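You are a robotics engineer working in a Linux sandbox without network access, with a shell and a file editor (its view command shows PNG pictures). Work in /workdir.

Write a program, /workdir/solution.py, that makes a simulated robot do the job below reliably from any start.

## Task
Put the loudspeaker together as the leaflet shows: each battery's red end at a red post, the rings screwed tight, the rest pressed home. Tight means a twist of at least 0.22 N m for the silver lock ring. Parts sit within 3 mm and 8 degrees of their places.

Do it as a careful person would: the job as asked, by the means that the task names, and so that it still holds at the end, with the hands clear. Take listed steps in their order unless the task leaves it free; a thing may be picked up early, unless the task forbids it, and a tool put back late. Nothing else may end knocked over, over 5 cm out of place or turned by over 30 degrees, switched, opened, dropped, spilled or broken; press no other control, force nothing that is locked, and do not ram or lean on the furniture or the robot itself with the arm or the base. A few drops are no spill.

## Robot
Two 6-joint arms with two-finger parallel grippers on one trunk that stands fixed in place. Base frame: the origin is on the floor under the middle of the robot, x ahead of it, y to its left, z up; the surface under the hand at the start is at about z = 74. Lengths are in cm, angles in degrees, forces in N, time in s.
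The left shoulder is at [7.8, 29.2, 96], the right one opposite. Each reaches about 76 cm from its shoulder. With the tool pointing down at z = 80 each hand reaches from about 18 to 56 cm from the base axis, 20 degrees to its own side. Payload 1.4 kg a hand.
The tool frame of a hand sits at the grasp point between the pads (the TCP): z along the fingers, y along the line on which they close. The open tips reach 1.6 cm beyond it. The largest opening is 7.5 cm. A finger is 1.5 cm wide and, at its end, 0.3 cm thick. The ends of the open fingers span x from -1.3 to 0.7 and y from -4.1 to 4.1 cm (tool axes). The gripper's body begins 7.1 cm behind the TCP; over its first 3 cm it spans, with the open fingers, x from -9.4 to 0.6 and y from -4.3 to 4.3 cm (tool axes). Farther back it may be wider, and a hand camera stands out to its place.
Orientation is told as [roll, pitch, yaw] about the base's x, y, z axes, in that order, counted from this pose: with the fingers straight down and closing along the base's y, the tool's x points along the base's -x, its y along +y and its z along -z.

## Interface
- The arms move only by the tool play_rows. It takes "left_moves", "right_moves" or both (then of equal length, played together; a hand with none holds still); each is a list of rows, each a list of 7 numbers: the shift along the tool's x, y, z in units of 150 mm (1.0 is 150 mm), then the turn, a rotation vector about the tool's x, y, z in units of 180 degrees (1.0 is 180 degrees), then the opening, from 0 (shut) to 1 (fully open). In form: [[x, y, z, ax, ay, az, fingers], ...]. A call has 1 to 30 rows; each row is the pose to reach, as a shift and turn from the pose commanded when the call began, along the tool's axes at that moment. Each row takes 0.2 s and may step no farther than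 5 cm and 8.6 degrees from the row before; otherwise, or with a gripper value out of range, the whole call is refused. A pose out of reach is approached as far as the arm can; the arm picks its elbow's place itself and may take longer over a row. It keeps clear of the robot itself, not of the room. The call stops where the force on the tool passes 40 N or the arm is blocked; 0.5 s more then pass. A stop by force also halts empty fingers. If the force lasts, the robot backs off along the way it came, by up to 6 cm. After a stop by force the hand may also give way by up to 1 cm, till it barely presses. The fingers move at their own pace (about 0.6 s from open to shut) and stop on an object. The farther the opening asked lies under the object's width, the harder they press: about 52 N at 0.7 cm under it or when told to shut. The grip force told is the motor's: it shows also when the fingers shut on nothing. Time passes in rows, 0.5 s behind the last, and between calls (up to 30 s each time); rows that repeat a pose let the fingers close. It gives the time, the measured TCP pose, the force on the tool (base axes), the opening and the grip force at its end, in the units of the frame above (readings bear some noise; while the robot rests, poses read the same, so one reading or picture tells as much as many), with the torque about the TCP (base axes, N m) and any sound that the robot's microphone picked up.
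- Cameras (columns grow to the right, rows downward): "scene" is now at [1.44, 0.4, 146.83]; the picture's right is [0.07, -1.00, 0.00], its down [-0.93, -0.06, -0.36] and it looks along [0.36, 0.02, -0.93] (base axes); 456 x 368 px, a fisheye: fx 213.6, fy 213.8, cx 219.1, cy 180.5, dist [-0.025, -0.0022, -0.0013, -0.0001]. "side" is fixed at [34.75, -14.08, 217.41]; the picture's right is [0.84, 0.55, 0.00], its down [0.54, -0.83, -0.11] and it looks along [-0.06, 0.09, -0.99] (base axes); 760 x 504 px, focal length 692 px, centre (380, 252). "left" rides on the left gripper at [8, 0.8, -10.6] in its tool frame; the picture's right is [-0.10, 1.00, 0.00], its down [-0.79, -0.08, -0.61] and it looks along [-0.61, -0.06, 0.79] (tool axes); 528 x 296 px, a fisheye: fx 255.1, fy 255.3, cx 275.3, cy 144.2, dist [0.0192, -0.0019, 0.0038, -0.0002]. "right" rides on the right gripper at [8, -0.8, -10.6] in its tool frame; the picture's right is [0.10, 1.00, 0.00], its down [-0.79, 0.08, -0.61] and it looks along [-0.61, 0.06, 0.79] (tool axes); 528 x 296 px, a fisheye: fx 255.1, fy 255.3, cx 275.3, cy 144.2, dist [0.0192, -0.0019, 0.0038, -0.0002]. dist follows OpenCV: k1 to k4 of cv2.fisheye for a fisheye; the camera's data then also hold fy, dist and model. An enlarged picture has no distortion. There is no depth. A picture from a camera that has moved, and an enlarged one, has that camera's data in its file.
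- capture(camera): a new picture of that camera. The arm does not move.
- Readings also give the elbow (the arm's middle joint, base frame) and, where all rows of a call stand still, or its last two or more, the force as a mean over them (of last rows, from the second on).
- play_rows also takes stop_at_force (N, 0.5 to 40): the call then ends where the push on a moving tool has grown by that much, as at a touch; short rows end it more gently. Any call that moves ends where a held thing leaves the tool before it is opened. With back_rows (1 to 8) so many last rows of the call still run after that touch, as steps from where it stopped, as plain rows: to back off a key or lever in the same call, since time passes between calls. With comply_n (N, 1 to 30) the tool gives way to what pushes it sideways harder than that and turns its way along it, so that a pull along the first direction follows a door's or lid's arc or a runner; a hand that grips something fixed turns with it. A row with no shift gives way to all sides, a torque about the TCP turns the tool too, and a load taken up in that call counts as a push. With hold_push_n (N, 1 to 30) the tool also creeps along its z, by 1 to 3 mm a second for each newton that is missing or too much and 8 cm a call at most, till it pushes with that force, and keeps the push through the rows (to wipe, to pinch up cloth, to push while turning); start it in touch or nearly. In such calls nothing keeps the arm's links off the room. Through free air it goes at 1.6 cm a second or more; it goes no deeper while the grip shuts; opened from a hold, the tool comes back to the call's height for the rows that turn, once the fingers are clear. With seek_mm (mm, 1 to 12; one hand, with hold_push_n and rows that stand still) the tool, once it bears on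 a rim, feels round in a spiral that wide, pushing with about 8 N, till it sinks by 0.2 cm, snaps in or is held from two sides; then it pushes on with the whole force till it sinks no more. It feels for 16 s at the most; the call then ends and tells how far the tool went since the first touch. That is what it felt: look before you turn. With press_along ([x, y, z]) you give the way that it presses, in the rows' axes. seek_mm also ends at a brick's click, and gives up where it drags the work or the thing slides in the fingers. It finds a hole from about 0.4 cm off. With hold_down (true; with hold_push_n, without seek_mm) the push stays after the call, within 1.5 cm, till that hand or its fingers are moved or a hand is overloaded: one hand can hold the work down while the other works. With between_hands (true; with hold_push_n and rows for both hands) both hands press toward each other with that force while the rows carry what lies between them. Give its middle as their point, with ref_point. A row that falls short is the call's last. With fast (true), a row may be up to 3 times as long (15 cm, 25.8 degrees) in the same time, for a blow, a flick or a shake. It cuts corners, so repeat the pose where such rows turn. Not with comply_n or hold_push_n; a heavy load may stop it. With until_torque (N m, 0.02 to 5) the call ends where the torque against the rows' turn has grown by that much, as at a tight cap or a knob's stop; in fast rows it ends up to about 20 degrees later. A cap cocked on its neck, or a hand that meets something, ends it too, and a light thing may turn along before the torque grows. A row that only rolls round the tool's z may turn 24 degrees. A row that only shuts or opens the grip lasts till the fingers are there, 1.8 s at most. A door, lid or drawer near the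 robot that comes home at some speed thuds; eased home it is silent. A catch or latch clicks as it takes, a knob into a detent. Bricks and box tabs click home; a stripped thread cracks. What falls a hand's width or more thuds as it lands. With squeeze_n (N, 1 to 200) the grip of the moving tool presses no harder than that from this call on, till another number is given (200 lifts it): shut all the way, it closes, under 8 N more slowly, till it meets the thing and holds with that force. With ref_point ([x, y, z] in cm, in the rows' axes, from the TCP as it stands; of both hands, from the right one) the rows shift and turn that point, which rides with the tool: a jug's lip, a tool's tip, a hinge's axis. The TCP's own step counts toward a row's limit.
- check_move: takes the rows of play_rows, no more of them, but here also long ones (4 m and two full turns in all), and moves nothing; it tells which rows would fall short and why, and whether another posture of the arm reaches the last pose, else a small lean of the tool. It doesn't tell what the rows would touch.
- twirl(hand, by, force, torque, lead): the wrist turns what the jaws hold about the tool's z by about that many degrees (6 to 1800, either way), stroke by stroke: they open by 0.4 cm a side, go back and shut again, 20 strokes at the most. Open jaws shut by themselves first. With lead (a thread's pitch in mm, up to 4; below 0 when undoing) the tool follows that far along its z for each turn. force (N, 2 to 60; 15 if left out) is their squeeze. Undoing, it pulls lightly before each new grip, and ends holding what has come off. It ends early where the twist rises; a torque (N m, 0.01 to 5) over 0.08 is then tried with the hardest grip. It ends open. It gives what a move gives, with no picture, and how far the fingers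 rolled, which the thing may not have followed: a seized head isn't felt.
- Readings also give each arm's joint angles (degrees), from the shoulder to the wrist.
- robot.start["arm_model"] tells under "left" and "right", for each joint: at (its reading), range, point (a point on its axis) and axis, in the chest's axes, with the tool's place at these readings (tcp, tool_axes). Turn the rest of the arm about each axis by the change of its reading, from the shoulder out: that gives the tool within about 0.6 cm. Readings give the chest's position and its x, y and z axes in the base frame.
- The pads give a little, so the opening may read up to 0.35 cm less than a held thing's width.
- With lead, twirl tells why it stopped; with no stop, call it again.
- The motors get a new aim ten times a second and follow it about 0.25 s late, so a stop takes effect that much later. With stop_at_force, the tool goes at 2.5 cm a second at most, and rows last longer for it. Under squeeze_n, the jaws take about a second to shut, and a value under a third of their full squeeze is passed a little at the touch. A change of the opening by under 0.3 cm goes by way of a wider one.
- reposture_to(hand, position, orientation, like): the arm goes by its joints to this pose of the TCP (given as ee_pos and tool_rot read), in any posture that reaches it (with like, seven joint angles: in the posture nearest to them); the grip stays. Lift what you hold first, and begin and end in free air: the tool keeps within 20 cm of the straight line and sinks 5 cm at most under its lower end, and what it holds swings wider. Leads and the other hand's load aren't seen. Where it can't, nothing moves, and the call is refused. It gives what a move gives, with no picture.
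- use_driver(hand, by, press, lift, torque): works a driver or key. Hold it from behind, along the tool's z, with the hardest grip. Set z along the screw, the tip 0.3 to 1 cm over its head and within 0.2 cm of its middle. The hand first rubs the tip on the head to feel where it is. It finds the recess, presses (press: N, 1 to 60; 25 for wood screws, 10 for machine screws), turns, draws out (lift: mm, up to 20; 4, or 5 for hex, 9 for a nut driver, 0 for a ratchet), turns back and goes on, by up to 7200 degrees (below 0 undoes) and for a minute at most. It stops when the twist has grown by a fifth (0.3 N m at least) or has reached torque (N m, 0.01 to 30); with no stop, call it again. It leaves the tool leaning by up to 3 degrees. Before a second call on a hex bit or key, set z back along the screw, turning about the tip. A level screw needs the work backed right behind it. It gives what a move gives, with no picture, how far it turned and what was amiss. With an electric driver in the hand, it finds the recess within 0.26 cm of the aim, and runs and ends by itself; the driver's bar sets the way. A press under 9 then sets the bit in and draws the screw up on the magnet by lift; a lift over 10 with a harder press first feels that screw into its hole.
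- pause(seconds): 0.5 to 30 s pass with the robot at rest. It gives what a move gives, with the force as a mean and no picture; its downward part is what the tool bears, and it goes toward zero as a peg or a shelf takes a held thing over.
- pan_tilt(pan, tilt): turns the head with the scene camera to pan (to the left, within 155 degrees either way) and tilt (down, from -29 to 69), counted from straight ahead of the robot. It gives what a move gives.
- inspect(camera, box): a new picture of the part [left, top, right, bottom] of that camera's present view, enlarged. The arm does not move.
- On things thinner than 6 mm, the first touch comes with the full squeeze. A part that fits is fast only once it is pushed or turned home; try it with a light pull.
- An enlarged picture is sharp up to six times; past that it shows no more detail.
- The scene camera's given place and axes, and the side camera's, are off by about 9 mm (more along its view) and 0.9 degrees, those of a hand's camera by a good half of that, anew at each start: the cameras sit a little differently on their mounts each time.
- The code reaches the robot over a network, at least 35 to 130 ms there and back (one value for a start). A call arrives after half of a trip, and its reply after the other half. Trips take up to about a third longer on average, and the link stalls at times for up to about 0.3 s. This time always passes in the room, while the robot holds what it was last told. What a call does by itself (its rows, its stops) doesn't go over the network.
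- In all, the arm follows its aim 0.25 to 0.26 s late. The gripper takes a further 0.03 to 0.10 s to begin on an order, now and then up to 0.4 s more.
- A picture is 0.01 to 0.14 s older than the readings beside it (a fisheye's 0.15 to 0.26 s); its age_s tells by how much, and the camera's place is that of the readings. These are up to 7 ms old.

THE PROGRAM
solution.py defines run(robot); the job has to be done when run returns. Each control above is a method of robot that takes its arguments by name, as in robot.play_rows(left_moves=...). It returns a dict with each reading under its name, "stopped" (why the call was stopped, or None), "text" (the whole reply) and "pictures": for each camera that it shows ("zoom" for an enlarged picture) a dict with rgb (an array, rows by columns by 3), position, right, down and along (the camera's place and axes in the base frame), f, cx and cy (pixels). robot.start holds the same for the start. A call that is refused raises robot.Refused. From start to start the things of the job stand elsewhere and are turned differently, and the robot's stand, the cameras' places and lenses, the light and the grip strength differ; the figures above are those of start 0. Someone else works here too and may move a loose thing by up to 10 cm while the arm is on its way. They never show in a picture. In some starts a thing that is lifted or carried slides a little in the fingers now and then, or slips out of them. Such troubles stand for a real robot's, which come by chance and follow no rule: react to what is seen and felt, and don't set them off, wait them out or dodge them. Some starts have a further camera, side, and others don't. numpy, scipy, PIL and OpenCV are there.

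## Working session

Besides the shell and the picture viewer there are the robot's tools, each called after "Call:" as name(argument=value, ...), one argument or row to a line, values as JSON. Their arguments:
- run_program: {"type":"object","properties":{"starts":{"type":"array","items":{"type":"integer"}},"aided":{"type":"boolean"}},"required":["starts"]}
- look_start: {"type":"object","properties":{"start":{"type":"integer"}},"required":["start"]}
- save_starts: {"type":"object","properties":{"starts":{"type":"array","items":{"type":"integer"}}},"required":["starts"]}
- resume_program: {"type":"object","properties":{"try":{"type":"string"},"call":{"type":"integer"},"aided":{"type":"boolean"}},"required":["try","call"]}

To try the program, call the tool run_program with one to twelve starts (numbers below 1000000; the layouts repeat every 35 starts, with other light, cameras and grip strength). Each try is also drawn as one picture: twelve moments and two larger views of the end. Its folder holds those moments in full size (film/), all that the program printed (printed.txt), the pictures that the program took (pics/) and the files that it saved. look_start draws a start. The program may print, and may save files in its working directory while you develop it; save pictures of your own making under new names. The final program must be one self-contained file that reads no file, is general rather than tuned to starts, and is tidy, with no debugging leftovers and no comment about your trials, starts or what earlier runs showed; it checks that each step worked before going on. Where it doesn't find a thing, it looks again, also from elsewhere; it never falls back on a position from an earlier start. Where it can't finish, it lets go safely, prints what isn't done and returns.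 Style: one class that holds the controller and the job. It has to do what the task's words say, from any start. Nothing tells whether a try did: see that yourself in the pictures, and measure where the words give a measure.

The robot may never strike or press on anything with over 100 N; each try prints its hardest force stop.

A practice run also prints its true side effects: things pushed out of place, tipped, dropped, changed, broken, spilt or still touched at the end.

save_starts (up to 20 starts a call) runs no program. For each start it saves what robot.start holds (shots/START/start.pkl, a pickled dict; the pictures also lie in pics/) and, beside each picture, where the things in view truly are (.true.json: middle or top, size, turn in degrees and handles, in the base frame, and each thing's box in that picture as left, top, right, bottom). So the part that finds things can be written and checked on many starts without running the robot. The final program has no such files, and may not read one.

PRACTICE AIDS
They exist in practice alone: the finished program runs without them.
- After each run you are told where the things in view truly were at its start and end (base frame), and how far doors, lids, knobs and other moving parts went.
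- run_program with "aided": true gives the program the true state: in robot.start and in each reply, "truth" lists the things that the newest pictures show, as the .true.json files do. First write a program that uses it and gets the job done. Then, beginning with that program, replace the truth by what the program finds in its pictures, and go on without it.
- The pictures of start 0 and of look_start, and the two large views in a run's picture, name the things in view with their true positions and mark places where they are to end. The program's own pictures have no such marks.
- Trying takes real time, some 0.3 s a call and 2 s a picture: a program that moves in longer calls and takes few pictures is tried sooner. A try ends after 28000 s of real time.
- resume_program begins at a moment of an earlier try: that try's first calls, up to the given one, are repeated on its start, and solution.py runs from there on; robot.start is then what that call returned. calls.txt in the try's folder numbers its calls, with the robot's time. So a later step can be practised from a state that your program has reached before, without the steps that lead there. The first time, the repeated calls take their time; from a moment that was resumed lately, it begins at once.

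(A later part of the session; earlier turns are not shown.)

```bash
cd /workdir; cat dev/sum.sh; cat dev/brief.sh; bash dev/sum.sh 023 2>&1 | head -150
```

```text
#!/bin/sh
# sum.sh RUNPREFIX : one block per start with steps and setbacks
for d in /workdir/runs/$1_*; do echo "## $(basename $d) $(grep -c STEP $d/log.txt) steps $(tail -1 $d/log.txt)"; grep -h "PRINT\|CRASH\|Error\|LOGERR\|WRONG\|missing \['\|refused\|stopped\|pop\|crack\|thud\|STOPOVER" $d/log.txt | grep -v "^\[[0-9]* [0-9]*s\] pick" | sed 's/ [0-9]*s\]/]/; s/PRINT Setback://' | cut -c1-${W:-110} | head -${N:-8}; done
#!/bin/sh
# brief.sh RUN [from] [to] : condensed log ; X=regex to leave out
f=/workdir/runs/$1/log.txt
awk -v a=${2:-0} -v b=${3:-99999} '/^\[[0-9]/{n=substr($1,2)+0} n>=a && n<=b' $f | grep -v "${X:-fix_on_kit\|calibrate}" | sed 's/ [0-9]*s\]/]/; s/\([ []-*\)0\./\1./g; s/\(settle [0-9]*\) err \[\([^ ]* [^ ]* [^ ]*\).*/\1 \2/' | cut -c1-${W:-150}
## 023_start20 6 steps [438 1140s] END real 2077 cpu 580
[237] choose left cost 38.1 w 4.7 STOPOVER from [-3.2 42. 1.7] tilt 62 pick lean 39 roll 4 yaw 2 place lean 43
[240]  the woofer is not where it was.
[248] choose right cost 35.8 w 4.7 STOPOVER from [-3.2 -35.5 1.7] tilt 62 pick lean 46 roll -4 yaw -2 place le
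[250]  the woofer is not where it was.
[258] choose left cost 36.1 w 4.7 STOPOVER from [-3.2 34.6 1.6] tilt 63 pick lean 45 roll 6 yaw 3 place lean 4
[260]  the woofer is not where it was.
[268] search_bench missing ['woofer'] 
[268] search_bench missing ['ring'] 
## 023_start21 16 steps [1028 1679s] END real 3658 cpu 219
[41]  !! stopped in row 8 (left hand): the held thing left the tool; the commanded pose is now the measured on
[41]  the arm was stopped.
[50] choose right cost 33.1 w 6.5 STOPOVER from [-25. -6.9 -0.1] tilt 91 pick lean -22 roll -1 yaw -10 place l
[91]  !! stopped in row 3 (left hand): the held thing left the tool; the commanded pose is now the measured on
[93]  the grip on the battery missed.
[211]  the case is not recognised.
[241]  the battery is not where it was.
[448] choose right cost 29.3 w 4.7 STOPOVER from [11.1 -4.4 0.6] tilt 60 pick lean 24 roll 9 yaw 5 place lean 
## 023_start22 16 steps [748 1310s] END real 2577 cpu 124
[678] choose right cost 37.9 w 5.8 STOPOVER from [-23.6 -29.8 -0.2] tilt 92 pick lean -16 roll -2 yaw 24 place
[748] PRINT The loudspeaker is assembled.
## 023_start23 16 steps [839 1466s] END real 2960 cpu 242
[80] choose left cost 34.1 w 6.5 STOPOVER from [-26.5 14.3 -0.2] tilt 89 pick lean -30 roll 1 yaw -1 place lea
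[267]  the arm was stopped.
[289]  !! stopped in row 9 (right hand): the held thing left the tool; the commanded pose is now the measured 
[289]  the arm was stopped.
[633]  the tube does not sit in the fingers as it should.
[675]  the tube does not sit in the fingers as it should.
[839] PRINT The loudspeaker is assembled.
## 023_start24 16 steps [824 1325s] END real 2881 cpu 135
[209]  the woofer is not where it was.
[824] PRINT The loudspeaker is assembled.
## 023_start25 16 steps [979 1745s] END real 3385 cpu 203
[842]  the arm was stopped.
[859]  the arm was stopped.
[875]  the arm was stopped.
[892]  the arm was stopped.
[902] choose left cost 33.3 w 5.8 STOPOVER from [-24. 23.5 -0.2] tilt 92 pick lean 14 roll 0 yaw -1 place lean
[956]  !! heard: pop
[979] PRINT The loudspeaker is assembled.
## 023_start26 16 steps [1179 1879s] END real 4123 cpu 218
[250]  the woofer is not where it was.
[778]  the knob does not go in.
[897]  the knob does not go in.
[1025]  the knob does not go in.
[1048] choose left cost 46.8 w 1.76 STOPOVER from [-18.2 -16.5 0.7] tilt 180 pick lean 42 roll 0 yaw -69 place
[1179] PRINT The loudspeaker is assembled.
## 023_start27 16 steps [866 1459s] END real 3170 cpu 171
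[128]  the battery does not go in.
[196]  the battery is not where it was.
[687]  the tube is not where it was.
[866] PRINT The loudspeaker is assembled.
## 023_start28 16 steps [1165 1961s] END real 4232 cpu 231
[118]  the case is not recognised.
[187]  the case is not recognised.
[195]  the case is not recognised.
[218]  the case is not recognised.
[836]  !! heard: pop
[969]  the tube does not sit in the fingers as it should.
[1165] PRINT The loudspeaker is assembled.
## 023_start29 16 steps [985 1720s] END real 3605 cpu 190
[93]  the grip on the battery missed.
[111]  the grip on the battery missed.
[294] choose left cost 33.4 w 4.7 STOPOVER from [11. 6.6 0.6] tilt 58 pick lean 37 roll -17 yaw -9 place lean 
[770]  the knob is not where it was.
[780]  !! stopped in row 4 (right hand): the arm was blocked; the commanded pose is now the measured one
[780]  the arm was stopped.
[985] PRINT The loudspeaker is assembled.
## 023_start30 18 steps [1302 2085s] END real 4680 cpu 240
[43]  the grip on the woofer missed.
[66]  the woofer does not sit in the fingers as it should.
[459]  the ring is not where it was.
[720]  the ring does not go in.
[1134] choose left cost 29.3 w 5.8 STOPOVER from [7.2 15.4 1.7] tilt 1 pick lean 43 roll -1 yaw -16 place lean
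[1302] PRINT The loudspeaker is assembled.
## 023_start31 16 steps [899 1562s] END real 3360 cpu 141
[899] PRINT The loudspeaker is assembled.
```

```bash
cd /workdir; cat src/70_job.py; cat src/30_parts.py
```

```text
    # ------------------------------------------------------------ the job

    def prepare(self):
        """Clears the view, finds the case and the parts, and calibrates the arms."""
        for arm in self.arms:
            self.park(arm)
        self.find_case()
        case, views = self.case.pose, self.bench_views()
        self.ground = ground_map(case, leaflet_foot(views, case))
        self.steps = [(kind, case @ seat) for kind, spec in PARTS.items() for seat in spec.seats]
        self.steps = [(kind, self.battery_seat(views[1], seat) if kind == 'battery' else seat) for kind, seat in self.steps]
        self.search_bench(views)
        self.remap()
        for arm in self.arms:
            self.calibrate(arm)

    def note_setback(self, setback):
        print(f'Setback: {setback}.')
        for arm in self.arms:
            arm.mishaps += [] if arm.parked else [true_tool(arm)]

    def fetch_early(self):
        """Lays those parts nearer that the growing assembly would shut off."""
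        for attempt in range(7):
            behind = [thing for thing in self.things if not thing.seated and self.from_case(thing)[0] > 2]
            plans = [self.fetch_plan(thing) for thing in behind if self.shut_off_later(thing)]
            plan = min(plans, key=lambda plan: plan.cost, default=None)
            if not plan or not np.isfinite(plan.cost):
                return
            try:
                if self.pick(plan):
                    self.lay_down(plan.arm)
            except TROUBLES as setback:
                self.note_setback(setback)
                self.clear_hands()
                self.doubted = self.doubted if attempt > 1 else []
                self.survey(plan.thing.kind)

    def done(self, kind, seat, reach=1.0):
        return any(thing.kind == kind and deviation(kind, thing.pose, seat)[0] < reach for thing in self.seated())

    def lying_in(self, kind, seat):
        """The part, if any, that is in a seat but not yet made fast."""
        return next((thing for thing in self.loose(kind) if nearly_seated(kind, thing.pose, seat)), None)

    def bring(self, kind, seat):
        """Takes a loose part, by stopovers if need be, to its seat and lets it go there."""
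        for trip in range(6):
            plan = self.pick(self.choose(kind, seat))
            if not plan:
                continue
            too_deep = trip < 2 and lip_cost(kind, self.present_grasp(plan.arm))[0] > 11
            if plan.place is None or (plan.final and too_deep):
                self.lay_down(plan.arm)
            elif plan.final:
                self.insert(plan.arm, seat, plan.place)
                self.release(plan.arm)
                return plan.thing, plan.arm
            else:
                self.put_down(plan.arm, plan.place)
        raise Setback(f'the {kind} cannot be brought to its place')

    def secure(self, thing, seat, arm, insist):
        """Presses or screws home a part that lies in its seat, and checks that it sits right.

        With `insist`, a part that is pressed home must also be heard to snap in.
        """
        kind, spec = thing.kind, PARTS[thing.kind]
        if kind != 'battery':
            seat = min(seat @ spec.spins, key=lambda spun: apart(spun, thing.pose)[1])
        if not arm:
            points = apply(seat, shape_of(kind).points)
            above = np.r_[points[:, :2].mean(0), points[:, 2].max() + 1.5]
            arm = self.hover(thing, seat, press(apply(inverse(seat), above), 4.0)).arm
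        aside, high, tilt = self.measure_seated(arm, thing, seat)
        if not self.fastened and (aside > 0.6 or tilt > 20 or high > max(spec.entry, 0.5)):
            raise Misplaced(f'the {kind} is not in its place')
        if kind == 'ring' and not self.fastened:
            aside, high, tilt = self.measure_seated(self.screw_tight(thing, seat), thing, seat)
        for hard in False, True:
            for spot in spec.presses:
                if not self.fastened:
                    aside, high, tilt = self.measure_seated(self.press_home(thing, seat, spot, hard), thing, seat)
        if not self.fastened and (aside > 0.28 or tilt > 6 or high > 0.25):
            raise Setback(f'the {kind} does not sit right')
        if not self.fastened and spec.presses:
            if insist:
                raise Setback(f'the {kind} has not snapped in')
            print(f'The {kind} sits in its place, but it was not heard to snap in.')
        thing.pose, thing.seated = seat, True
        self.remap()

    def let_go(self, arm):
        """Frees a hand after a setback.  A part that is in its seat stays there; another is laid down."""
        thing = arm.held
        self.ease(arm)
        if thing and arm.width < max(thing.width - 0.9, 0.15):
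            self.forget(thing)
            arm.held = thing = None
        if thing:
            pose = true_tool(arm) @ thing.grip
            offs = [deviation(kind, pose, seat) for kind, seat in self.steps if kind == thing.kind]
            if any(aside < 0.4 and high < PARTS[thing.kind].snug for aside, high, _ in offs):
                return self.release(arm)
        elif not arm.parked:
            self.set_jaws(arm, min(arm.width + 0.5, 7.5))
        if not arm.parked:
            self.withdraw(arm, 3.0)
        if thing:
            self.lay_down(arm)

    def clear_hands(self):
        """Empties and parks both arms, trying again if that is itself interrupted."""
        for arm in sorted(self.arms, key=lambda arm: arm.parked) * 3:
            try:
                if arm.held or not arm.parked:
                    self.let_go(arm)
                    self.park(arm)
            except TROUBLES as setback:
                print(f'While clearing the {arm.name} hand: {setback}.')

    def reopen_steps(self, kind, seat):
        """Marks for a new check the parts that only rest under a seat in which a try failed.  Tells whether there are any."""
        beneath = [thing for thing in self.seated() if thing.kind == RESTING_UNDER.get(kind)
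                   and length((thing.pose - seat)[:2, 3]) < 1]
        for thing in beneath:
            thing.seated, thing.spread = False, covariance(0.25, 5)
        return bool(beneath)

    def fit_part(self, kind, seat):
        """One step of the leaflet.  After each setback it looks anew and tries again, or goes back to an earlier step."""
        tries_in_seat, in_sight = 0, bool(self.loose(kind))
        self.doubted, self.twists, self.fastened, self.touched = [], [], False, False
        for attempt in range(14):
            if self.clock > PATIENCE:
                break
            try:
                if attempt or not in_sight:
                    self.clear_hands()
                if not in_sight and not self.lying_in(kind, seat):
                    self.survey(kind)
                if self.touched and self.loose(kind) and not self.on_case(kind) and self.reopen_steps(kind, seat):
                    return
                thing, arm = self.lying_in(kind, seat), None
                tries_in_seat += bool(thing)
                if not thing or (tries_in_seat % 2 == 0 and kind != 'ring' and not self.fastened):
                    thing, arm = self.bring(kind, seat)
                return self.secure(thing, seat, arm, insist=tries_in_seat < 4)
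            except TROUBLES as setback:
                self.note_setback(setback)
                in_sight = isinstance(setback, Misplaced)
        raise Setback(f'giving up on the {kind}')

    def open_steps(self):
        return [(kind, seat) for kind, seat in self.steps if not self.done(kind, seat)]

    def work_through(self):
        """Takes the leaflet's open steps in their order."""
        for _ in range(len(self.steps) + 10):
            if not self.open_steps():
                return
            kind, seat = self.open_steps()[0]
            self.fit_part(kind, seat)
            if self.done(kind, seat) and self.touched:
                for arm in self.arms:
                    arm.mishaps = []
        raise Setback('too many steps had to be done again')

    def inspect_speaker(self):
        """Checks with the head camera that all outer parts still sit in place.  Tells whether they do."""
        self.clear_hands()
        view, sound = self.head_view(self.case.pose[:3, 3], 14), True
        for thing in [thing for thing in self.things if thing.kind not in ('case', 'battery', 'board', 'woofer')]:
            edges_at = part_edges(thing.kind, thing.pose, [other for other in self.things if other is not thing])
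            fit = fit_pose(view, edges_at, thing.pose, covariance(0.15, 2), 0.2, shape_of(thing.kind).middle)
            if fit.support < 0.35 and thing.kind not in ('baffle', 'ring'):
                self.forget(thing)
                sound = False
        return sound

    def assemble(self):
        try:
            self.prepare()
            self.fetch_early()
            for _ in range(3):
                self.work_through()
                if self.inspect_speaker():
                    break
        except TROUBLES as setback:
            print(f'Stopping: {setback}.')
        self.clear_hands()
        undone = [kind for kind, _ in self.open_steps()] if self.steps else list(PARTS)
        print(f'Not done: {", ".join(undone)}.' if undone else 'The loudspeaker is assembled.')


def run(robot):
    Assembler(robot).assemble()


# ---------------------------------------------------------------- the kit

TABLE, MAT, TABLE_EDGE, LEAFLET = 74.0, 75.1, -28.5, 20.5
BAY, COLLAR, DECK = 6.62, 7.1, 3.6
PINS = [(2.47, 9.97), (2.47, -9.97)]
PEGS = [(1.71, 1.8), (0.61, -1.8)]
SHAFT, PORT, TWEETER_HOLES = (-1.4, 0), (1.4, 0), [(0, 2.75), (0, -2.75)]
# Boxes on both sides of the jig's middle line: range ahead, range aside, height over the mat.
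FIXTURES = [((-21.45, 7.5), (0, 29.9), 0.0), ((-19.1, -18.6), (6.4, 10.6), 0.45), ((-17.0, -16.5), (6.4, 10.6), 0.45),
            ((-19.3, -16.3), (0, 1.8), 0.8), ((-1.3, 24), (31.9, 70), 5.6), ((1, 22), (35, 70), 9.0)]


def case_solids():
    solids = [block(DARK, (5.97, 24.52), 0, 0.38, corner=0.5), block(DARK, (5.97, 21), 0.38, 2.38, corner=0.5),
              block(AIR, (5.44, 20.47), 0.38, 2.38, corner=0.24)]
    for side, pin, peg in zip((1, -1), PINS, PEGS):
        bay = (0, side * BAY)
        solids += [block(DARK, (3.53, 0.33), 0.38, 2.84, (0, side * 11.4)),
                   block(DARK, (2.52, 7.08), 0.38, 1.02, bay), block(AIR, (2.02, 6.58), 0.38, 1.02, bay),
                   block(DARK, (4.02, 0.54), 0.38, 0.78, (0, side * 1.8)), rod(LIGHT, 0.24, 0.78, 1.5, peg, 0.1),
                   rod(DARK, 0.5, 0.38, 2.38, pin), rod(DARK, 0.195, 2.38, 3.02, pin, 0.1)]
        for end in (1, -1):
            solids += [block(METAL, (1.2, 0.22), 1.02, 1.89, (0, side * BAY + end * 3.4)),
                       block(LIGHT, (0.586, 2.775), 0, 0.325, (end * 3.353, side * 11.458)),
                       block(LIGHT, (2.2, 0.586), 0, 0.325, (end * 1.96, side * 12.553))]
    return solids


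def baffle_solids():
    solids = [lathe(TEAL, [(0.48, 0), (0.55, 0.07), (0.55, 1.13), (0.48, 1.2)], core=(2.45, 9.95))]
    for at in (0, COLLAR), (0, -COLLAR):
        solids += [rod(TEAL, 2.366, 1.2, 2.0, at, 0.07), lathe(AIR, [(2.12, 0), (2.12, 1.93), (2.19, 2.001)], at)]
    for radius, places in (0.8, TWEETER_HOLES + [PORT]), (0.324, [SHAFT]), (0.23, PINS):
        solids += [lathe(AIR, [(radius, 0), (radius, 1.13), (radius + 0.07, 1.201)], at) for at in places]
    return solids


def board_solids():
    return [block(BLUE, (4.4, 5.0), 0, 0.16, corner=0.285), *(rod(AIR, 0.25, 0, 0.16, at) for at in PEGS),
            block(METAL, (1.38, 1.38), 0.16, 1.39, SHAFT), rod(METAL, 0.293, 1.39, 4.0, SHAFT, 0.08),
            rod(METAL, 0.32, 0.16, 0.91, (-0.5, 1.8)), rod(METAL, 0.32, 0.16, 0.91, (-1.4, 1.8)),
            block(DARK, (0.98, 0.98), 0.16, 0.23, (0.5, 0))]


SOLIDS = {
    'case': case_solids(),
    'battery': [lathe(PURPLE, [(0.815, 0.02), (0.905, 0.11), (0.905, 4.85)]), rod(RED, 0.905, 4.85, 6.38, bevel=0.09),
                paint(rod(METAL, 0.8, 0, 0.1)), paint(rod(METAL, 0.8, 6.3, 6.4)), rod(METAL, 0.353, 6.3, 6.49)],
    'board': board_solids(),
    'baffle': baffle_solids(),
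    'woofer': [lathe(METAL, [(1.19, 0), (1.27, 0.08), (1.27, 0.8)]),
               lathe(DARK, [(1.34, 0.8), (2.22, 1.7), (2.22, 1.92), (2.37, 1.921), (2.37, 2.53), (2.3, 2.6)]),
               rod(AIR, 1.99, 2.41, 2.6), lathe(AIR, [(0.555, 2.1), (1.605, 2.41)]), paint(rod(YELLOW, 1.605, 2.0, 2.42)),
               paint(rod(DARK, 0.555, 2.0, 2.42))],
    'ring': [rod(METAL, 2.8, 0, 1.9, bevel=0.07),
             lathe(AIR, [(2.53, 0), (2.53, 1.3), (2.14, 1.301), (2.14, 1.54), (2.41, 1.541), (2.41, 1.9)])],
    'grille': [lathe(DARK, [(2.285, 0), (2.365, 0.08), (2.365, 0.9), (2.265, 1.0)])],
    'tweeter': [lathe(DARK, [(0.695, 0), (0.795, 0.1), (0.795, 1.0)]), rod(ORANGE, 1.143, 1.0, 1.9, bevel=0.08),
                paint(rod(METAL, 1.2, 1.8, 1.9)), rod(DARK, 0.739, 1.8, 1.9)],
    'tube': [lathe(LIGHT, [(0.72, 0), (0.8, 0.08), (0.8, 1.42), (1.0, 1.421), (1.0, 2.2)]),
             lathe(AIR, [(0.59, 0), (0.59, 2.04), (0.75, 2.201)]), paint(rod(DARK, 0.68, 0.1, 2.0))],
    'knob': [rod(YELLOW, 0.88, 0, 1.5, bevel=0.1), rod(AIR, 0.32, 0, 1.1)],
    'bumper': [block(ORANGE, (5.8, 1.6), 0, 3.2, corner=0.42), block(AIR, (3.8, 0.54), 0, 2.6)],
}


@lru_cache(None)
def shape_of(kind):
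    return build_shape(SOLIDS[kind], 0.2 if kind in ('case', 'baffle') else 0.1)


def middle_of(thing):
    return apply(thing.pose, shape_of(thing.kind).middle)


def hold(width, centre, reach, closing=Y, bearings=(0,), cost=0.0):
    """Two opposite patches that the pads can pinch; `reach` is their half size, across and along."""
    frames = [shift(centre) @ turn(Z, bearing) @ swing(Y, closing) for bearing in bearings]
    return Record(width=width, frames=frames, reach=reach, cost=cost)


def part(marks, seats, entry, snug, holds, spins=36, **traits):
    """What the job needs to know of a kind of part.

    `marks` are its telling colours, `rests` the tilts at which it can lie and `spins` its symmetry.
    Heights over the seat: at `entry` it first meets the kit, at `mouth` (if that is lower) its own
    hole or blade, under `snug` it is well in, and from `let_go` it may be released and pushed home at
    its `presses`.  The fingers should leave its lowest `lip` free.  It is lined up within `twist`
    degrees and set in with up to `push` newtons, but hardly any on top of something `frail`.
    Once in, it is less than `play` beside its seat and tilted by less than `slant`.
    """
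    usual = dict(rests=(0, 180), mouth=entry, let_go=0.0, presses=(), lip=-9.0, twist=2.0, push=10.0, frail=False,
                 play=0.45, slant=15.0)
    return Record(marks=marks, seats=seats, entry=entry, snug=snug, holds=holds, **{**usual, **traits},
                  spins=np.array([turn(Z, 360 * k / spins) for k in range(spins)]))


def press(point, opening=0.0, closing=None):
    """A place where the two fingertips push a part home, and the line they must then lie on, if any."""
    return Record(point=np.array(point, float), opening=opening, closing=closing)


ALL_ROUND, BOTH_WAYS = range(0, 360, 15), (0, 180)
PARTS = {
    'battery': part([PURPLE, RED], [shift(0, y, 1.3) @ turn(X, 90) @ shift(0, 0, -3.25) for y in (BAY, -BAY)], 1.4, 0.8,
                    [hold(1.8, (0, 0, 3.25), (0, 1.2)), hold(6.5, (0, 0, 3.25), (0.5, 0.5), Z, BOTH_WAYS, 3)],
                    rests=(90,), let_go=0.8, push=5, presses=[press((0, 0.83, 3.25), 0.7, X)], twist=1.5),
    'board': part([BLUE], [shift(0, 0, 0.8)], 0.75, 0.25, [hold(0.59, (*SHAFT, 2.8), (0, 1.1), bearings=ALL_ROUND)],
                  spins=1, rests=(0,), push=4, twist=1.0),
    'baffle': part([TEAL], [shift(0, 0, 2.4)], 2.4, 0.27,
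                   [hold(4.73, (0, y, 1.6), (0, 0.33), bearings=ALL_ROUND) for y in (COLLAR, -COLLAR)],
                   spins=1, rests=(0,), push=5, presses=[press((0.8, y, 1.2)) for y in (4.1, -4.1)], twist=0.4,
                   frail=True, play=0.22, slant=3),
    'woofer': part([DARK, YELLOW], [shift(0, y, 2.5) for y in (COLLAR, -COLLAR)], 1.0, 0.35,
                   [hold(4.7, (0, 0, 2.26), (0, 0.28)), hold(2.5, (0, 0, 0.42), (0, 0.35), cost=2)],
                   rests=(0, 59, 180), let_go=0.25, push=4),
    'ring': part([], [shift(0, y, 3.8) for y in (COLLAR, -COLLAR)], 1.3, 0.65, [hold(5.6, (0, 0, 0.95), (0, 0.85))],
                 rests=(0, 90, 180), push=4),
    'grille': part([DARK], [shift(0, y, 5.33) for y in (COLLAR, -COLLAR)], 0.4, 0.3, [hold(4.7, (0, 0, 0.55), (0, 0.4))],
                   rests=(0, 90), push=5, presses=[press((0, 0, 1.0), 2.0)], lip=0.44, play=0.16),
    'tweeter': part([ORANGE, DARK], [shift(*at, DECK - 1.0) for at in TWEETER_HOLES], 1.0, 0.55,
                    [hold(2.3, (0, 0, 1.42), (0, 0.4)), hold(1.6, (0, 0, 0.52), (0, 0.42), cost=2),
                     hold(1.9, (0, 0, 0.95), (0.5, 0.5), Z, BOTH_WAYS, 2)],
                    rests=(0, 70, 180), let_go=0.5, presses=[press((0, 0, 1.9), 1.5)]),
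    'tube': part([], [shift(*PORT, DECK - 1.42)], 1.42, 0.85,
                 [hold(2.0, (0, 0, 1.8), (0, 0.38)), hold(2.2, (0, 0, 1.1), (0.55, 0.55), Z, BOTH_WAYS, 2)],
                 rests=(0, 81, 180), let_go=0.8, presses=[press((0, 0, 2.2), 1.45)]),
    'knob': part([YELLOW], [shift(*SHAFT, 3.72)], 1.05, 0.55,
                 [hold(1.76, (0, 0, 0.72), (0, 0.65)), hold(1.5, (0, 0, 0.75), (0.5, 0.5), Z, BOTH_WAYS, 2)],
                 rests=(0, 90, 180), let_go=0.5, presses=[press((0, 0, 1.5), 0.3)]),
    'bumper': part([ORANGE], [shift(0, y, 0.4) for y in (11.42, -11.42)], 3.2, 1.55,
                   [hold(1.6, (0, 0, 1.6), (2.4, 1.5)), hold(5.8, (0, 0, 1.6), (0.4, 1.5), X, cost=0.5),
                    hold(3.2, (0, 0, 1.6), (2.4, 0.7), Z, BOTH_WAYS, 1)],
                   spins=2, rests=(0, 90, 180), let_go=1.5, presses=[press((0, 0, 3.2))], twist=1.0, mouth=2.44),
}
```

```bash
cd /workdir; sed -n 1,330p src/60_handling.py
```

```text
    # ------------------------------------------------------------ choosing grasps

    def stances(self, arm, kind, pose, grasps, spare, lifts=(0,), every=1, fine=False):
        """For each grasp of a part at a pose: the least cost, and the spun and lifted pose that has it."""
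        spins = PARTS[kind].spins[::every if len(PARTS[kind].spins) > 2 else 1]
        poses = np.array([shift(0, 0, lift) @ pose @ spin for lift in lifts for spin in spins])
        costs = np.full((len(grasps.tools), len(poses)), np.inf)
        downward = grasps.tools[:, :3, 2] @ poses[:, 2, :3].T < -0.5
        level = np.abs(grasps.tools[:, :3, 1] @ poses[:, 2, :3].T) < 0.6
        for width in np.unique(grasps.widths):
            rows, columns = np.nonzero(downward & level & (grasps.widths == width)[:, None])
            if len(rows):
                costs[rows, columns] = stance_cost(arm, self.maps, poses[columns] @ grasps.tools[rows], width, spare, fine)
        costs += np.repeat(np.array(lifts) * 2 + (np.array(lifts) > 0), len(spins))
        return costs.min(1), poses[costs.argmin(1)]

    def seat_ways(self, arm, kind, seat, grasps):
        """For each grasp: what it costs to put the part in its seat, and the pose at which it is let go."""
        lifts = np.unique(np.linspace(0, PARTS[kind].let_go, 4))
        costs, poses = self.stances(arm, kind, seat, grasps, 0.4, lifts, fine=True)
        crosswise = ((poses @ grasps.tools)[:, :3, 1] @ self.case.pose[:3, 0]) ** 2
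        costs = 1.5 * costs + crosswise * shape_of(kind).radius / 2 + end_on_cost(arm, kind, grasps) + lip_cost(kind, grasps)
        return Record(grasps=grasps, costs=costs, poses=poses, final=np.ones(len(costs), bool))

    def stopovers(self, thing):
        """Poses in which a part can be laid down on free, flat spots of the bench, or else where it lay."""
        kind, shape = thing.kind, shape_of(thing.kind)
        top, bottom = widened(self.maps[0], min(shape.radius, 4) + 2), -widened(-self.ground, min(shape.radius, 4) + 0.5)
        spots = PLAN_GRID[::4, ::4].reshape(-1, 3)
        spots = spots[((top - bottom)[cells_of(spots)] < 0.2) & (apply(inverse(self.case.pose), spots)[:, 0] > TABLE_EDGE + 7)]
        spots = np.unique([spots[np.linalg.norm(spots[:, :2] - aim, axis=1).argmin()] for aim in HANDY_SPOTS], axis=0)
        poses = []
        for pose in resting_poses(kind, 30):
            foot = apply(pose, shape.points)[:, 2].min()
            if foot > -2.85:
                poses += [shift(x, y, self.ground[cells_of(np.array([x, y]))] - foot) @ pose for x, y, _ in spots]
        footprints = [cells_of(apply(pose, shape.specks)) for pose in poses]
        return np.array([pose for pose, cells in zip(poses, footprints)
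                         if self.maps[4][cells].max() - self.ground[cells].min() < MARGINS[4] + 0.2] or [thing.pose])

    def stopover_ways(self, arm, thing, stopovers, grasps):
        """For each stopover and grasp: the cost of picking up, and the cost and pose of putting down.

        A part may be put down tilted about the jaws' axis, and then drops onto its base or its side:
        by a little, or by more if it is flat or lay on its head.
        """
        flat = thing.kind in FLAT_KINDS
        angles = np.array((0, -13, 13, -26, 26, -39, 39)[:7 if thing.pose[2, 2] < -0.6 else 5 if flat else 3])
        swings = np.array([shift(FINGERTIP) @ turn(Y, degrees) @ shift(-FINGERTIP) for degrees in angles])
        rises = flat * 0.75 * shape_of(thing.kind).high[0] * np.abs(np.sin(np.radians(angles)))
        found = [[self.stances(arm, thing.kind, pose, Record(tools=grasps.tools @ swung, widths=grasps.widths), 0.8, [rise], 2)
                  for pose in stopovers] for swung, rise in zip(swings, rises)]
        costs, poses = (np.array([[item[k] for item in row] for row in found]) for k in (0, 1))
        poses = poses @ (grasps.tools @ swings[:, None] @ np.linalg.inv(grasps.tools))[:, None]
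        uprightness, at_rest = poses[..., 2, 2], stopovers[:, None, 2, 2]
        topples = np.where(at_rest > 0.9, flat & (uprightness > 0.85), (uprightness < at_rest - 0.2) & (uprightness > -0.44))
        steep, odd = np.abs(angles)[:, None, None], np.array([[oddness(thing.kind, pose)] for pose in stopovers])
        putting = np.where((steep < 20) | topples, costs + 3 * np.sqrt(steep / 13) + 60 * odd, np.inf)
        best = putting.argmin(0)
        return costs[0], putting.min(0), np.take_along_axis(poses, best[None, ..., None, None], 0)[0]

    def add_detours(self, thing, ways):
        """Lowers the costs in each arm's ways to a seat by laying the part down and gripping it anew."""
        grasps, stopovers = grasps_of(thing.kind), self.stopovers(thing)
        stopovers = stopovers[stopovers[:, 2, 2] > -0.9]
        tables = [self.stopover_ways(arm, thing, stopovers, grasps) for arm in self.arms]
        for _ in range(3):
            onward = np.min([(picking + grasps.costs + way.costs).min(1) for (picking, _, _), way in zip(tables, ways)], 0)
            for (_, putting, poses), way in zip(tables, ways):
                costs = putting + onward[:, None] + DETOUR
                better = np.flatnonzero(costs.min(0) < way.costs)
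                way.costs[better], way.final[better] = costs.min(0)[better], False
                way.poses[better] = poses[costs.argmin(0)[better], better]

    def grasp_plan(self, arm, thing, way):
        """The cheapest grasp with which an arm can pick a part up and take it on its way."""
        grasps, able = way.grasps, np.flatnonzero(np.isfinite(way.costs))
        if not len(able):
            return Record(cost=np.inf)
        some = Record(tools=grasps.tools[able], widths=grasps.widths[able])
        picking, picks = self.stances(arm, thing.kind, thing.pose, some, 1.2, every=36 if grasps.rough else 1)
        total = picking + (grasps.costs + way.costs)[able]
        best = able[total.argmin()]
        return Record(cost=total.min(), arm=arm, thing=thing, way=way, grasp=grasps.tools[best], width=grasps.widths[best],
                      spin=inverse(thing.pose) @ picks[total.argmin()], place=way.poses[best], final=way.final[best])

    def best_plan(self, thing, ways):
        return min((self.grasp_plan(arm, thing, way) for arm, way in zip(self.arms, ways)), key=lambda plan: plan.cost)

    def fetch_plan(self, thing):
        """The easiest way to get hold of a part at all, in order to lay it down nearer."""
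        self.remap(without=thing)
        stopovers, grasps = self.stopovers(thing), grasps_of(thing.kind)
        stopovers = stopovers[[oddness(thing.kind, pose) == 0 for pose in stopovers]]
        square = [open_way(grasps, self.stopover_ways(arm, thing, stopovers, grasps)[1].min(0, initial=14) / 2)
                  for arm in self.arms]
        rough = [rough_way(arm, thing) for arm in self.arms]
        return min(self.best_plan(thing, square), self.best_plan(thing, rough), key=lambda plan: plan.cost)

    def neighbours(self, thing):
        """The loose parts that lie close enough to a part to be in the fingers' way, the nearest first."""
        def gap(other):
            return length(middle_of(other) - middle_of(thing)) - shape_of(other.kind).radius - shape_of(thing.kind).radius
        return sorted((other for other in self.things if not other.seated and other is not thing and gap(other) < 2.5), key=gap)

    def choose(self, kind, seat):
        """The best plan for bringing a loose part of a kind to a seat, or else for clearing the way to one.

        A part that lies on the case goes first.
        """
        grasps, plans = grasps_of(kind), []
        if not self.loose(kind):
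            raise Setback(f'no {kind} is in sight')
        others = [other for name, other in self.steps if name == kind and other is not seat and not self.done(kind, other)]
        for thing in self.on_case(kind) or self.loose(kind):
            self.remap(without=thing)
            ways = [self.seat_ways(arm, kind, seat, grasps) for arm in self.arms]
            plan = self.best_plan(thing, ways)
            elsewhere = [self.best_plan(thing, [self.seat_ways(arm, kind, other, grasps) for arm in self.arms]).cost
                         for other in others]
            plan.thing, plan.ways, plan.regret = thing, ways, min(plan.cost, 35) - min([*elsewhere, 35])
            plans.append(plan)
        for plan in sorted(plans, key=lambda plan: plan.regret):
            if plan.cost > 2 * DETOUR:
                fetch = self.fetch_plan(plan.thing)
                if not np.isfinite(fetch.cost):
                    continue
                if not fetch.way.grasps.rough and plan.cost > fetch.cost + DETOUR + 4:
                    self.add_detours(plan.thing, plan.ways)
                    plan = self.best_plan(plan.thing, plan.ways)
                return plan if plan.cost < fetch.cost + 6 * DETOUR else fetch
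            return plan
        for neighbour in [other for plan in plans for other in self.neighbours(plan.thing)]:
            fetch = self.fetch_plan(neighbour)
            if np.isfinite(fetch.cost):
                return fetch
        self.doubted += [(kind, middle_of(thing)) for thing in self.loose(kind)]
        raise Setback(f'the {kind} cannot be gripped as it lies')

    def shut_off_later(self, thing):
        """Tells whether a part will be much harder to reach once the steps before its own are done."""
        last = max(index for index, (kind, _) in enumerate(self.steps) if kind == thing.kind)
        built = [new_thing(kind, seat) for kind, seat in self.steps[:last]]
        gone = {kind for kind, _ in self.steps[:last]} - {thing.kind}
        others, costs = [other for other in self.things if other is not thing], []
        for things in others, built + [other for other in others if other.kind not in gone]:
            self.maps = relief(self.ground, things)
            costs.append(min(self.stances(arm, thing.kind, thing.pose, grasps_of(thing.kind), 1.2)[0].min() for arm in self.arms))
        self.remap()
        return costs[1] >= costs[0] + 3.5

    def present_grasp(self, arm):
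        return Record(tools=inverse(arm.held.grip)[None], widths=np.array([arm.held.width]))

    # ------------------------------------------------------------ picking up and putting down

    def pinch(self, arm, width, rough):
        """Shuts the jaws on a part, gently first so that it can settle between them.  Tells whether they hold it."""
        for squeeze, openings in (8, (width + 0.4, width + 0.4, width, 0.0, 0.0)), (200, (0.0, 0.0)):
            self.set_jaws(arm, *openings, squeeze_n=squeeze)
            if not max(width - 0.6 - 2.5 * rough, 0.15) < arm.width < width + 0.3 + 0.3 * rough:
                self.set_jaws(arm, min(width + 1.2, 7.5))
                return False
        return True

    def pick(self, plan):
        """Picks a part up.  Gives the plan as it was revised at close sight, or None if the part needs another."""
        arm, thing = plan.arm, plan.thing
        self.remap()
        self.engage(arm)
        self.travel(arm, self.raised(arm, thing.pose @ plan.spin @ plan.grasp, 5.0), min(plan.width + 2.0, 7.5))
        self.fix_on_thing(arm, thing, anew=True)
        self.remap(without=thing)
        expected, rough = plan.cost, plan.way.grasps.rough
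        plan = self.grasp_plan(arm, thing, rough_way(arm, thing) if rough else plan.way)
        if plan.cost > expected + DETOUR:
            return None
        self.remap()
        planned = thing.pose @ plan.spin @ plan.grasp
        self.travel(arm, self.raised(arm, shift(2.4 * way_out(planned)) @ planned, 0), min(plan.width + 1.2, 7.5))
        self.fix_on_thing(arm, thing)
        tool = thing.pose @ plan.spin @ plan.grasp
        if apart(tool, planned)[1] > 15:
            return None
        self.settle(arm, self.raised(arm, shift(2.0 * way_out(tool)) @ tool, 0), 0.28, 0.6, 4.0, tries=2)
        self.settle(arm, tool, 0.12, 0.09, 2.0)
        grip = inverse(true_tool(arm)) @ thing.pose @ plan.spin
        self.handled.add(thing.kind)
        if not self.pinch(arm, plan.width, rough):
            raise Setback(f'the grip on the {thing.kind} missed')
        arm.held, thing.width, self.fastened = thing, arm.width + 0.15 if rough else plan.width, False
        thing.grip = squared(thing.kind, grip) if rough else shift(0, -(grip @ plan.grasp)[1, 3], 0) @ grip
        self.remap()
        self.withdraw(arm, 2.5)
        self.fix_in_hand(arm)
        return plan

    def release(self, arm):
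        """Opens the jaws as wide as there is room for, and takes the hand away."""
        thing, tool = arm.held, true_tool(arm)
        thing.pose, thing.grip, thing.spread = tool @ thing.grip, None, covariance(0.25, 5)
        arm.held, above = None, (shift(0, 0, 0.35) @ tool)[None]
        roomy = [opening for opening in thing.width + np.array([0.9, 1.4])
                 if np.isfinite(crowding_cost(arm, self.maps, above, thing.width, opening + 0.5)[0])]
        self.set_jaws(arm, min(max(roomy, default=thing.width + 0.5), 7.5))
        self.withdraw(arm, 2.5)

    def put_down(self, arm, pose):
        """Sets the held part down on the bench and sees how it has come to rest."""
        thing = arm.held
        pose = grounded(thing.kind, pose, self.ground)
        tool, points = pose @ inverse(thing.grip), apply(pose, shape_of(thing.kind).points)
        foot = apply(inverse(tool), points[points[:, 2] < points[:, 2].min() + 0.1].mean(0))
        self.travel(arm, self.raised(arm, tool, 1.5))
        self.settle(arm, shift(0, 0, 1.2) @ tool, 0.3, 0.4, 2.5, foot)
        self.sink(arm, tool, foot, 2.0)
        self.ease(arm)
        self.release(arm)
        thing.pose = grounded(thing.kind, shift(middle_of(thing)) @ nearest_rest(thing.kind, pose), self.ground)
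        thing.spread = covariance((0.5, 0.5, 0.05), (2, 2, 8))
        self.withdraw(arm, 2.0)
        self.fix_on_thing(arm, thing, anew=True)

    def lay_down(self, arm):
        """Puts the held part on a handy spot, the right way up if the arm can."""
        thing, shape = arm.held, shape_of(arm.held.kind)
        self.remap()
        stopovers = self.stopovers(thing)
        _, costs, poses = self.stopover_ways(arm, thing, stopovers, self.present_grasp(arm))
        costs = costs[:, 0] + 100 * np.array([oddness(thing.kind, pose) for pose in stopovers])
        if costs.min() < 32:
            return self.put_down(arm, poses[costs.argmin(), 0])
        # No rest suits the grip: the part goes down as near to one as the hand can hold it.
        spots = np.unique(np.array([apply(pose, shape.middle)[:2] for pose in stopovers]).round(1), axis=0)
        poses = np.vstack([shift(*spot, MAT) @ ATTITUDES @ shift(-apply(thing.grip, shape.middle)) @ thing.grip for spot in spots])
        poses[:, 2, 3] += 0.5 - gaps(self.ground, poses, shape.specks)
        tools, tilts = poses @ inverse(thing.grip), np.degrees(np.arccos(poses[:, 2, 2].clip(-1, 1)))
        costs = np.min([np.abs(tilts - rest) / 3 + 160 * oddness(thing.kind, turn(X, rest)) for rest in PARTS[thing.kind].rests], 0)
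        costs += np.minimum(stance_cost(arm, self.maps, tools, thing.width, 0.8), 40 + posture_cost(arm, tools))
        self.put_down(arm, poses[costs.argmin()])

    # ------------------------------------------------------------ putting in

    def sink(self, arm, goal, point, limit, floor=-np.inf, rim=np.inf, snug=np.inf, frail=False):
        """Lets the tool down its line in `goal`, pushing harder, up to a limit, whenever it stalls.

        It ends at a snap, at the height `floor`, or early at a stall over the height `rim`, where it
        pushes hardly at all on something frail.  Stalled over `snug`, it wiggles.  Gives the height reached.
        """
        height, force = (apply(true_tool(arm), point) - apply(goal, point))[2], 0.0
        with suppress(Stopped):
            for _ in range(24):
                if self.fastened or force > limit or height < floor + 0.08:
                    break
                before, height = height, self.bear(arm, goal, point, force, min(0.4, max(height - floor, 0.1)))
                if before - height < 0.1 and not self.fastened:
                    caught = force >= 2 or (frail and height > rim)
                    if caught and height > snug:
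                        sways = wiggles(1 + force / 3 if force else 0.8)
                        before, height = height, self.bear(arm, goal, point, max(force - 1, 0.7), 0.1, sways)
                    if caught and height > rim:
                        break
                    if before - height < 0.15:
                        force += 2 + force // 4
                if before - height > 0.6:
                    force = min(force, 2)
        return height

    def observe(self, arm, seat):
        """Measures the kit and checks the grip in one picture."""
        thing, shape = arm.held, shape_of(arm.held.kind)
        target = apply(seat, shape.middle)
        view = self.hand_view(arm, (target + apply(true_tool(arm) @ thing.grip, shape.middle)) / 2, 12.0)
        fit = self.fit_in_hand(arm, view, False)
        slide, degrees = apart(thing.grip @ shift(shape.middle), fit.pose @ shift(shape.middle))
        if fit.support < 0.5 or slide > 0.12 or degrees * shape.radius > 8:
            self.fix_in_hand(arm)
        self.locate_hand(arm, view, target)

    def insert(self, arm, seat, place):
        """Sets the held part in its seat, or as far in as the fingers can follow it."""
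        thing, spec, shape = arm.held, PARTS[arm.held.kind], shape_of(arm.held.kind)
        way = self.seat_ways(arm, thing.kind, seat, self.present_grasp(arm))
        place = way.poses[0] if np.isfinite(way.costs[0]) else place
        lift = max((apply(place, shape.middle) - apply(seat, shape.middle))[2].round(2), 0)
        seat, aside = shift(0, 0, -lift) @ place, np.zeros(3)
        target = apply(seat, shape.middle) * [1, 1, 0] + apply(seat, shape.points)[:, 2].min() * Z
        foot = apply(inverse(seat), target)

        def tool_at(height):
            return shift(aside + height * Z) @ seat @ inverse(thing.grip)

        def offset():
            return apply(true_tool(arm) @ thing.grip, foot) - target

        def lined_up():
            """Settles where the shoulder alone will lower the part to its hole, and checks that by sight."""
            degrees = min(2.0, 9 / shape.radius), min(2.0, 9 / shape.radius), spec.twist
            for _ in range(3):
                goal = swung_up(arm, tool_at(spec.mouth), 0.8 + spec.entry - spec.mouth)
                self.settle(arm, goal, 0.04, 0.4, degrees, apply(thing.grip, foot))
                before = offset()
                self.observe(arm, seat)
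                if length((offset() - before) * [1, 1, 0.3]) < 0.07:
                    break
            goal = swung_up(arm, tool_at(spec.mouth), offset()[2] - aside[2] - spec.mouth)
            return length(motion_between(apply(thing.grip, foot), goal, true_tool(arm))[:2]) < 0.3

        def sunk(slack):
            """Works the part down, and tells by sound or sight whether it is in."""
            height = self.sink(arm, tool_at(0), apply(thing.grip, foot), spec.push, lift or -np.inf, rim, spec.snug, spec.frail)
            self.ease(arm, 1.5 * self.fastened)
            if self.fastened:
                return True
            self.observe(arm, seat)
            return (min(offset()[2], height + 0.15) < max(spec.snug, lift + 0.15) + slack
                    and length(offset()[:2]) < spec.play + slack / 2
                    and deviation(thing.kind, true_tool(arm) @ thing.grip, seat)[2] < spec.slant)

        rim, jams = max(spec.mouth - (0.55 if spec.frail else 0.25), 0.5), 0
        self.travel(arm, self.raised(arm, tool_at(spec.entry), 1.4))
        self.observe(arm, seat)
        for ahead, across in NUDGES:
            sight = unit(target - (true_tool(arm) @ arm.mount)[:3, 3])
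            aside += ahead * unit(sight * [1, 1, 0]) + across * unit(np.cross(Z, sight))
            if not (lined_up() or lined_up()):
                raise Setback(f'the {thing.kind} cannot be lined up')
            self.touched = True
            self.lower(arm, offset()[2] - aside[2] - spec.mouth + min(0.45, spec.mouth - lift))
```

```bash
cd /workdir; sed -n 331,490p src/60_handling.py
```

```text
            for slack in 0, 0.05, 0.1:
                if sunk(slack):
                    return
                if offset()[2] > rim or length(offset()[:2]) > 0.7:
                    break
            jams += spec.frail and offset()[2] < rim
            if jams > 1:
                break
            # The height at which the part stalled is known, so it tells the pictures' error along their sight.
            error = min(offset()[2] - spec.entry, offset()[2] - spec.mouth, key=abs)
            aside = sight * sight[2] / (sight[2] ** 2 + 0.45) * error * (abs(error) < 0.3)
            self.follow(arm, self.line(arm, shift(0, 0, spec.entry + 1.2 - offset()[2]) @ true_tool(arm), 3.0))
            self.renew_command(arm)
        raise Setback(f'the {thing.kind} does not go in')

    def measure_seated(self, arm, thing, seat):
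        """Looks at a part that should be in its seat.  Gives how far it is aside, too high and tilted."""
        kind, shape, point = thing.kind, shape_of(thing.kind), middle_of(thing)
        view = self.hand_view(arm, point, 12.0)
        self.locate_hand(arm, view, point)
        view = self.hand_view(arm, point, shape.radius + 1.0) if shape.radius < 5 else view
        view.pose = true_tool(arm) @ arm.mount
        edges_at = part_edges(kind, seat, self.seated())
        starts = [thing.pose] + [shift(0, 0, height) @ seat for height in (0, 0.35, 0.7)]
        fit = best_fit(view, edges_at, starts, covariance((0.1, 0.1, 0.3), 3), 0.15, shape.middle, seat, 0.7)
        if fit.support < 0.6:
            starts = [fit.pose, *leanings(kind, shift(0, 0, 0.4) @ seat, min(12, 40 / shape.radius))]
            fit = best_fit(view, edges_at, starts, covariance((0.2, 0.2, 0.4), 8), 0.15, shape.middle, seat, 0.7)
        if fit.support > 0.45:
            thing.pose = fit.pose
        elif not self.fastened and fit.length > 3 * shape.radius:
            self.look_nearby(arm, thing)
        return deviation(kind, thing.pose, seat)

    def look_nearby(self, arm, thing):
        """Finds a part near the seat that it has left, or else forgets it."""
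        thing.spread = covariance((0.7, 0.7, 0.4), 10)
        try:
            self.fix_on_thing(arm, thing, anew=True, least=0.55)
        except Setback:
            self.forget(thing)
            self.doubted = []
            raise

    # ------------------------------------------------------------ pressing home

    def press_plan(self, arm, pose, spot):
        """The easiest pose in which the fingertips of an arm rest on a spot of a part."""
        tools = ATTITUDES.copy()
        if spot.closing is not None:
            tools = tools[np.abs(tools[:, :3, 1] @ pose[:3, :3] @ spot.closing) > 0.96]
        tools[:, :3, 3] = apply(pose, spot.point) - tools[:, :3, :3] @ FINGERTIP
        costs = stance_cost(arm, self.maps, tools, spot.opening, 0, fine=True)
        costs += np.abs(tools[:, 2, 1]) * 10 * min(spot.opening, 1)
        return Record(cost=costs.min() + 2 * arm.parked, arm=arm, tool=tools[costs.argmin()])

    def hover(self, thing, seat, spot):
        """Brings the handier arm's fingertips over a spot of a part in its seat.  Gives the plan for pressing there."""
        self.remap(without=thing)
        plan = min((self.press_plan(arm, seat, spot) for arm in self.arms), key=lambda plan: plan.cost)
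        self.remap()
        if not np.isfinite(plan.cost):
            raise Setback(f'the {thing.kind} cannot be reached in its place')
        plan.proud = max(deviation(thing.kind, thing.pose, seat)[1], 0)
        self.engage(plan.arm)
        self.travel(plan.arm, self.raised(plan.arm, plan.tool, plan.proud + 1.5), spot.opening)
        return plan

    def press_home(self, thing, seat, spot, hard):
        """Pushes a part down with the fingertips till it snaps in; if `hard`, with wiggles.  Gives the arm that did it."""
        plan, point = self.hover(thing, seat, spot), apply(seat, spot.point)
        arm = plan.arm
        self.locate_hand(arm, self.hand_view(arm, point, 12), point)
        self.settle(arm, swung_up(arm, shift(0, 0, plan.proud) @ plan.tool, 0.7), 0.08, 0.35, 3, FINGERTIP)
        self.lower(arm, 1.1)
        limit = 20 if hard else 14
        if thing.kind in FLAT_KINDS and angle(thing.pose[:3, 2], Z) > 5:
            # One edge rests on the rim of the recess: the part has to slide downhill before it bears a push.
            downhill, limit = unit(thing.pose[:3, 2] * [1, 1, 0]), 7
            self.bear(arm, plan.tool, FINGERTIP, 3, 0.2, np.outer((0, 0, 0.8, 1.6, 2.4, 2.4, 2.4, 1.2, 0, 0), downhill))
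        self.sink(arm, plan.tool, FINGERTIP, limit, -0.7, snug=-np.inf if hard else np.inf)
        self.ease(arm)
        self.withdraw(arm, 2.5)
        return arm

    # ------------------------------------------------------------ screwing

    def screw_plan(self, arm, seat):
        """The run of tool poses, clockwise round a ring, with which an arm turns it farthest."""
        grasps, best = grasps_of('ring'), Record(cost=np.inf)
        poses = shift(seat[:3, 3]) @ np.array([turn(Z, degrees) for degrees in range(176, -180, -SCREW_STEP)])
        for grasp, cost in zip(grasps.tools, grasps.costs):
            if grasp[2, 2] < -0.55 and grasp[2, 0] < 0.05 and apply(grasp, FINGERTIP)[2] > 0.3:
                costs = stance_cost(arm, self.maps, poses @ grasp, 5.6, 1.6)
                for count in range(4, 19):
                    runs = np.convolve(np.minimum(costs, 1e6), np.ones(count) / count, 'valid') + cost + 30 / count
                    if runs.min() + arm.parked < min(best.cost, 1e3):
                        tools = shift(0, 0, 0.2) @ poses[runs.argmin():][:count] @ grasp
                        best = Record(cost=runs.min() + arm.parked, arm=arm, tools=tools)
        return best

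    def grip_ring(self, arm, tool, squeeze):
        self.settle(arm, tool, 0.3, 0.25, 3, tries=1)
        self.set_jaws(arm, 0.0, 0.0, 0.0, 0.0, squeeze_n=squeeze)
        if not 5.0 < arm.width < 5.9:
            raise Setback('the grip on the ring missed')

    def turn_ring(self, arm, tools):
        """Takes the gripping hand through poses.  Gives the twist (N m) that the wrist bears at the end."""
        self.follow(arm, tools, rest=2, free=False)
        lag = solve_joints(arm.name, arm.command) - arm.joints - lead_of(arm, arm.joints, arm.way)
        return lag[5] * STIFFNESS[5] / tools[-1][2, 2]

    def leave_ring(self, arm):
        self.ease(arm)
        self.set_jaws(arm, 7.2, 7.2)

    def run_down(self, arm, tools):
        """A long stroke with a light grip, which slips before the thread is in danger.  Gives its twist."""
        twist_at_end = TIGHT
        self.grip_ring(arm, tools[0], 13)
        with suppress(Stopped):
            twist_at_end = self.turn_ring(arm, shift(0, 0, -0.15) @ tools[1:])
        self.leave_ring(arm)
        self.follow(arm, tools[::-1], rest=1)
        return twist_at_end

    def tighten(self, arm, tool, centre, wanted):
        """A short stroke in small steps with a hard grip.  Tells whether the wanted twist was reached."""
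        self.grip_ring(arm, tool, 45)
        start, degrees, borne = true_tool(arm), 0.0, 0.0
        while borne < wanted and degrees < 3 * SCREW_STEP:
            degrees += np.clip((wanted - borne) / 0.06, 1.5, 4)
            borne = self.turn_ring(arm, [motion_about(centre, np.radians([0, 0, 0, 0, 0, -degrees])) @ start])
        self.leave_ring(arm)
        return borne >= wanted

    def screw_tight(self, ring, seat):
        """Runs a ring down its thread and tightens it.  Gives the arm that did it."""
        self.remap(without=ring)
        plan = min((self.screw_plan(arm, seat) for arm in self.arms), key=lambda plan: plan.cost)
        self.remap()
        if not np.isfinite(plan.cost):
            raise Setback('the ring cannot be turned')
        arm, centre, stroke = plan.arm, seat[:3, 3], SCREW_STEP * (len(plan.tools) - 1)
        self.engage(arm)
        for tool in plan.tools[-1], plan.tools[0]:
            self.travel(arm, self.raised(arm, tool, 2.2), 7.2)
            self.locate_hand(arm, self.hand_view(arm, centre, 12), centre)
        for _ in range(3 + 2 * THREAD // stroke):
            self.twists.append(self.run_down(arm, plan.tools))
            free, turned = np.clip(np.median(self.twists[:4]), 0.08, 0.2), stroke * len(self.twists)
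            if turned > THREAD + 40 or (turned > THREAD / 2 and self.twists[-1] > free + 0.15):
                if self.tighten(arm, plan.tools[0], centre, free + TIGHT):
                    self.fastened = True
                    self.withdraw(arm, 2.5)
                    return arm
        raise Setback('the ring does not get tight')
```

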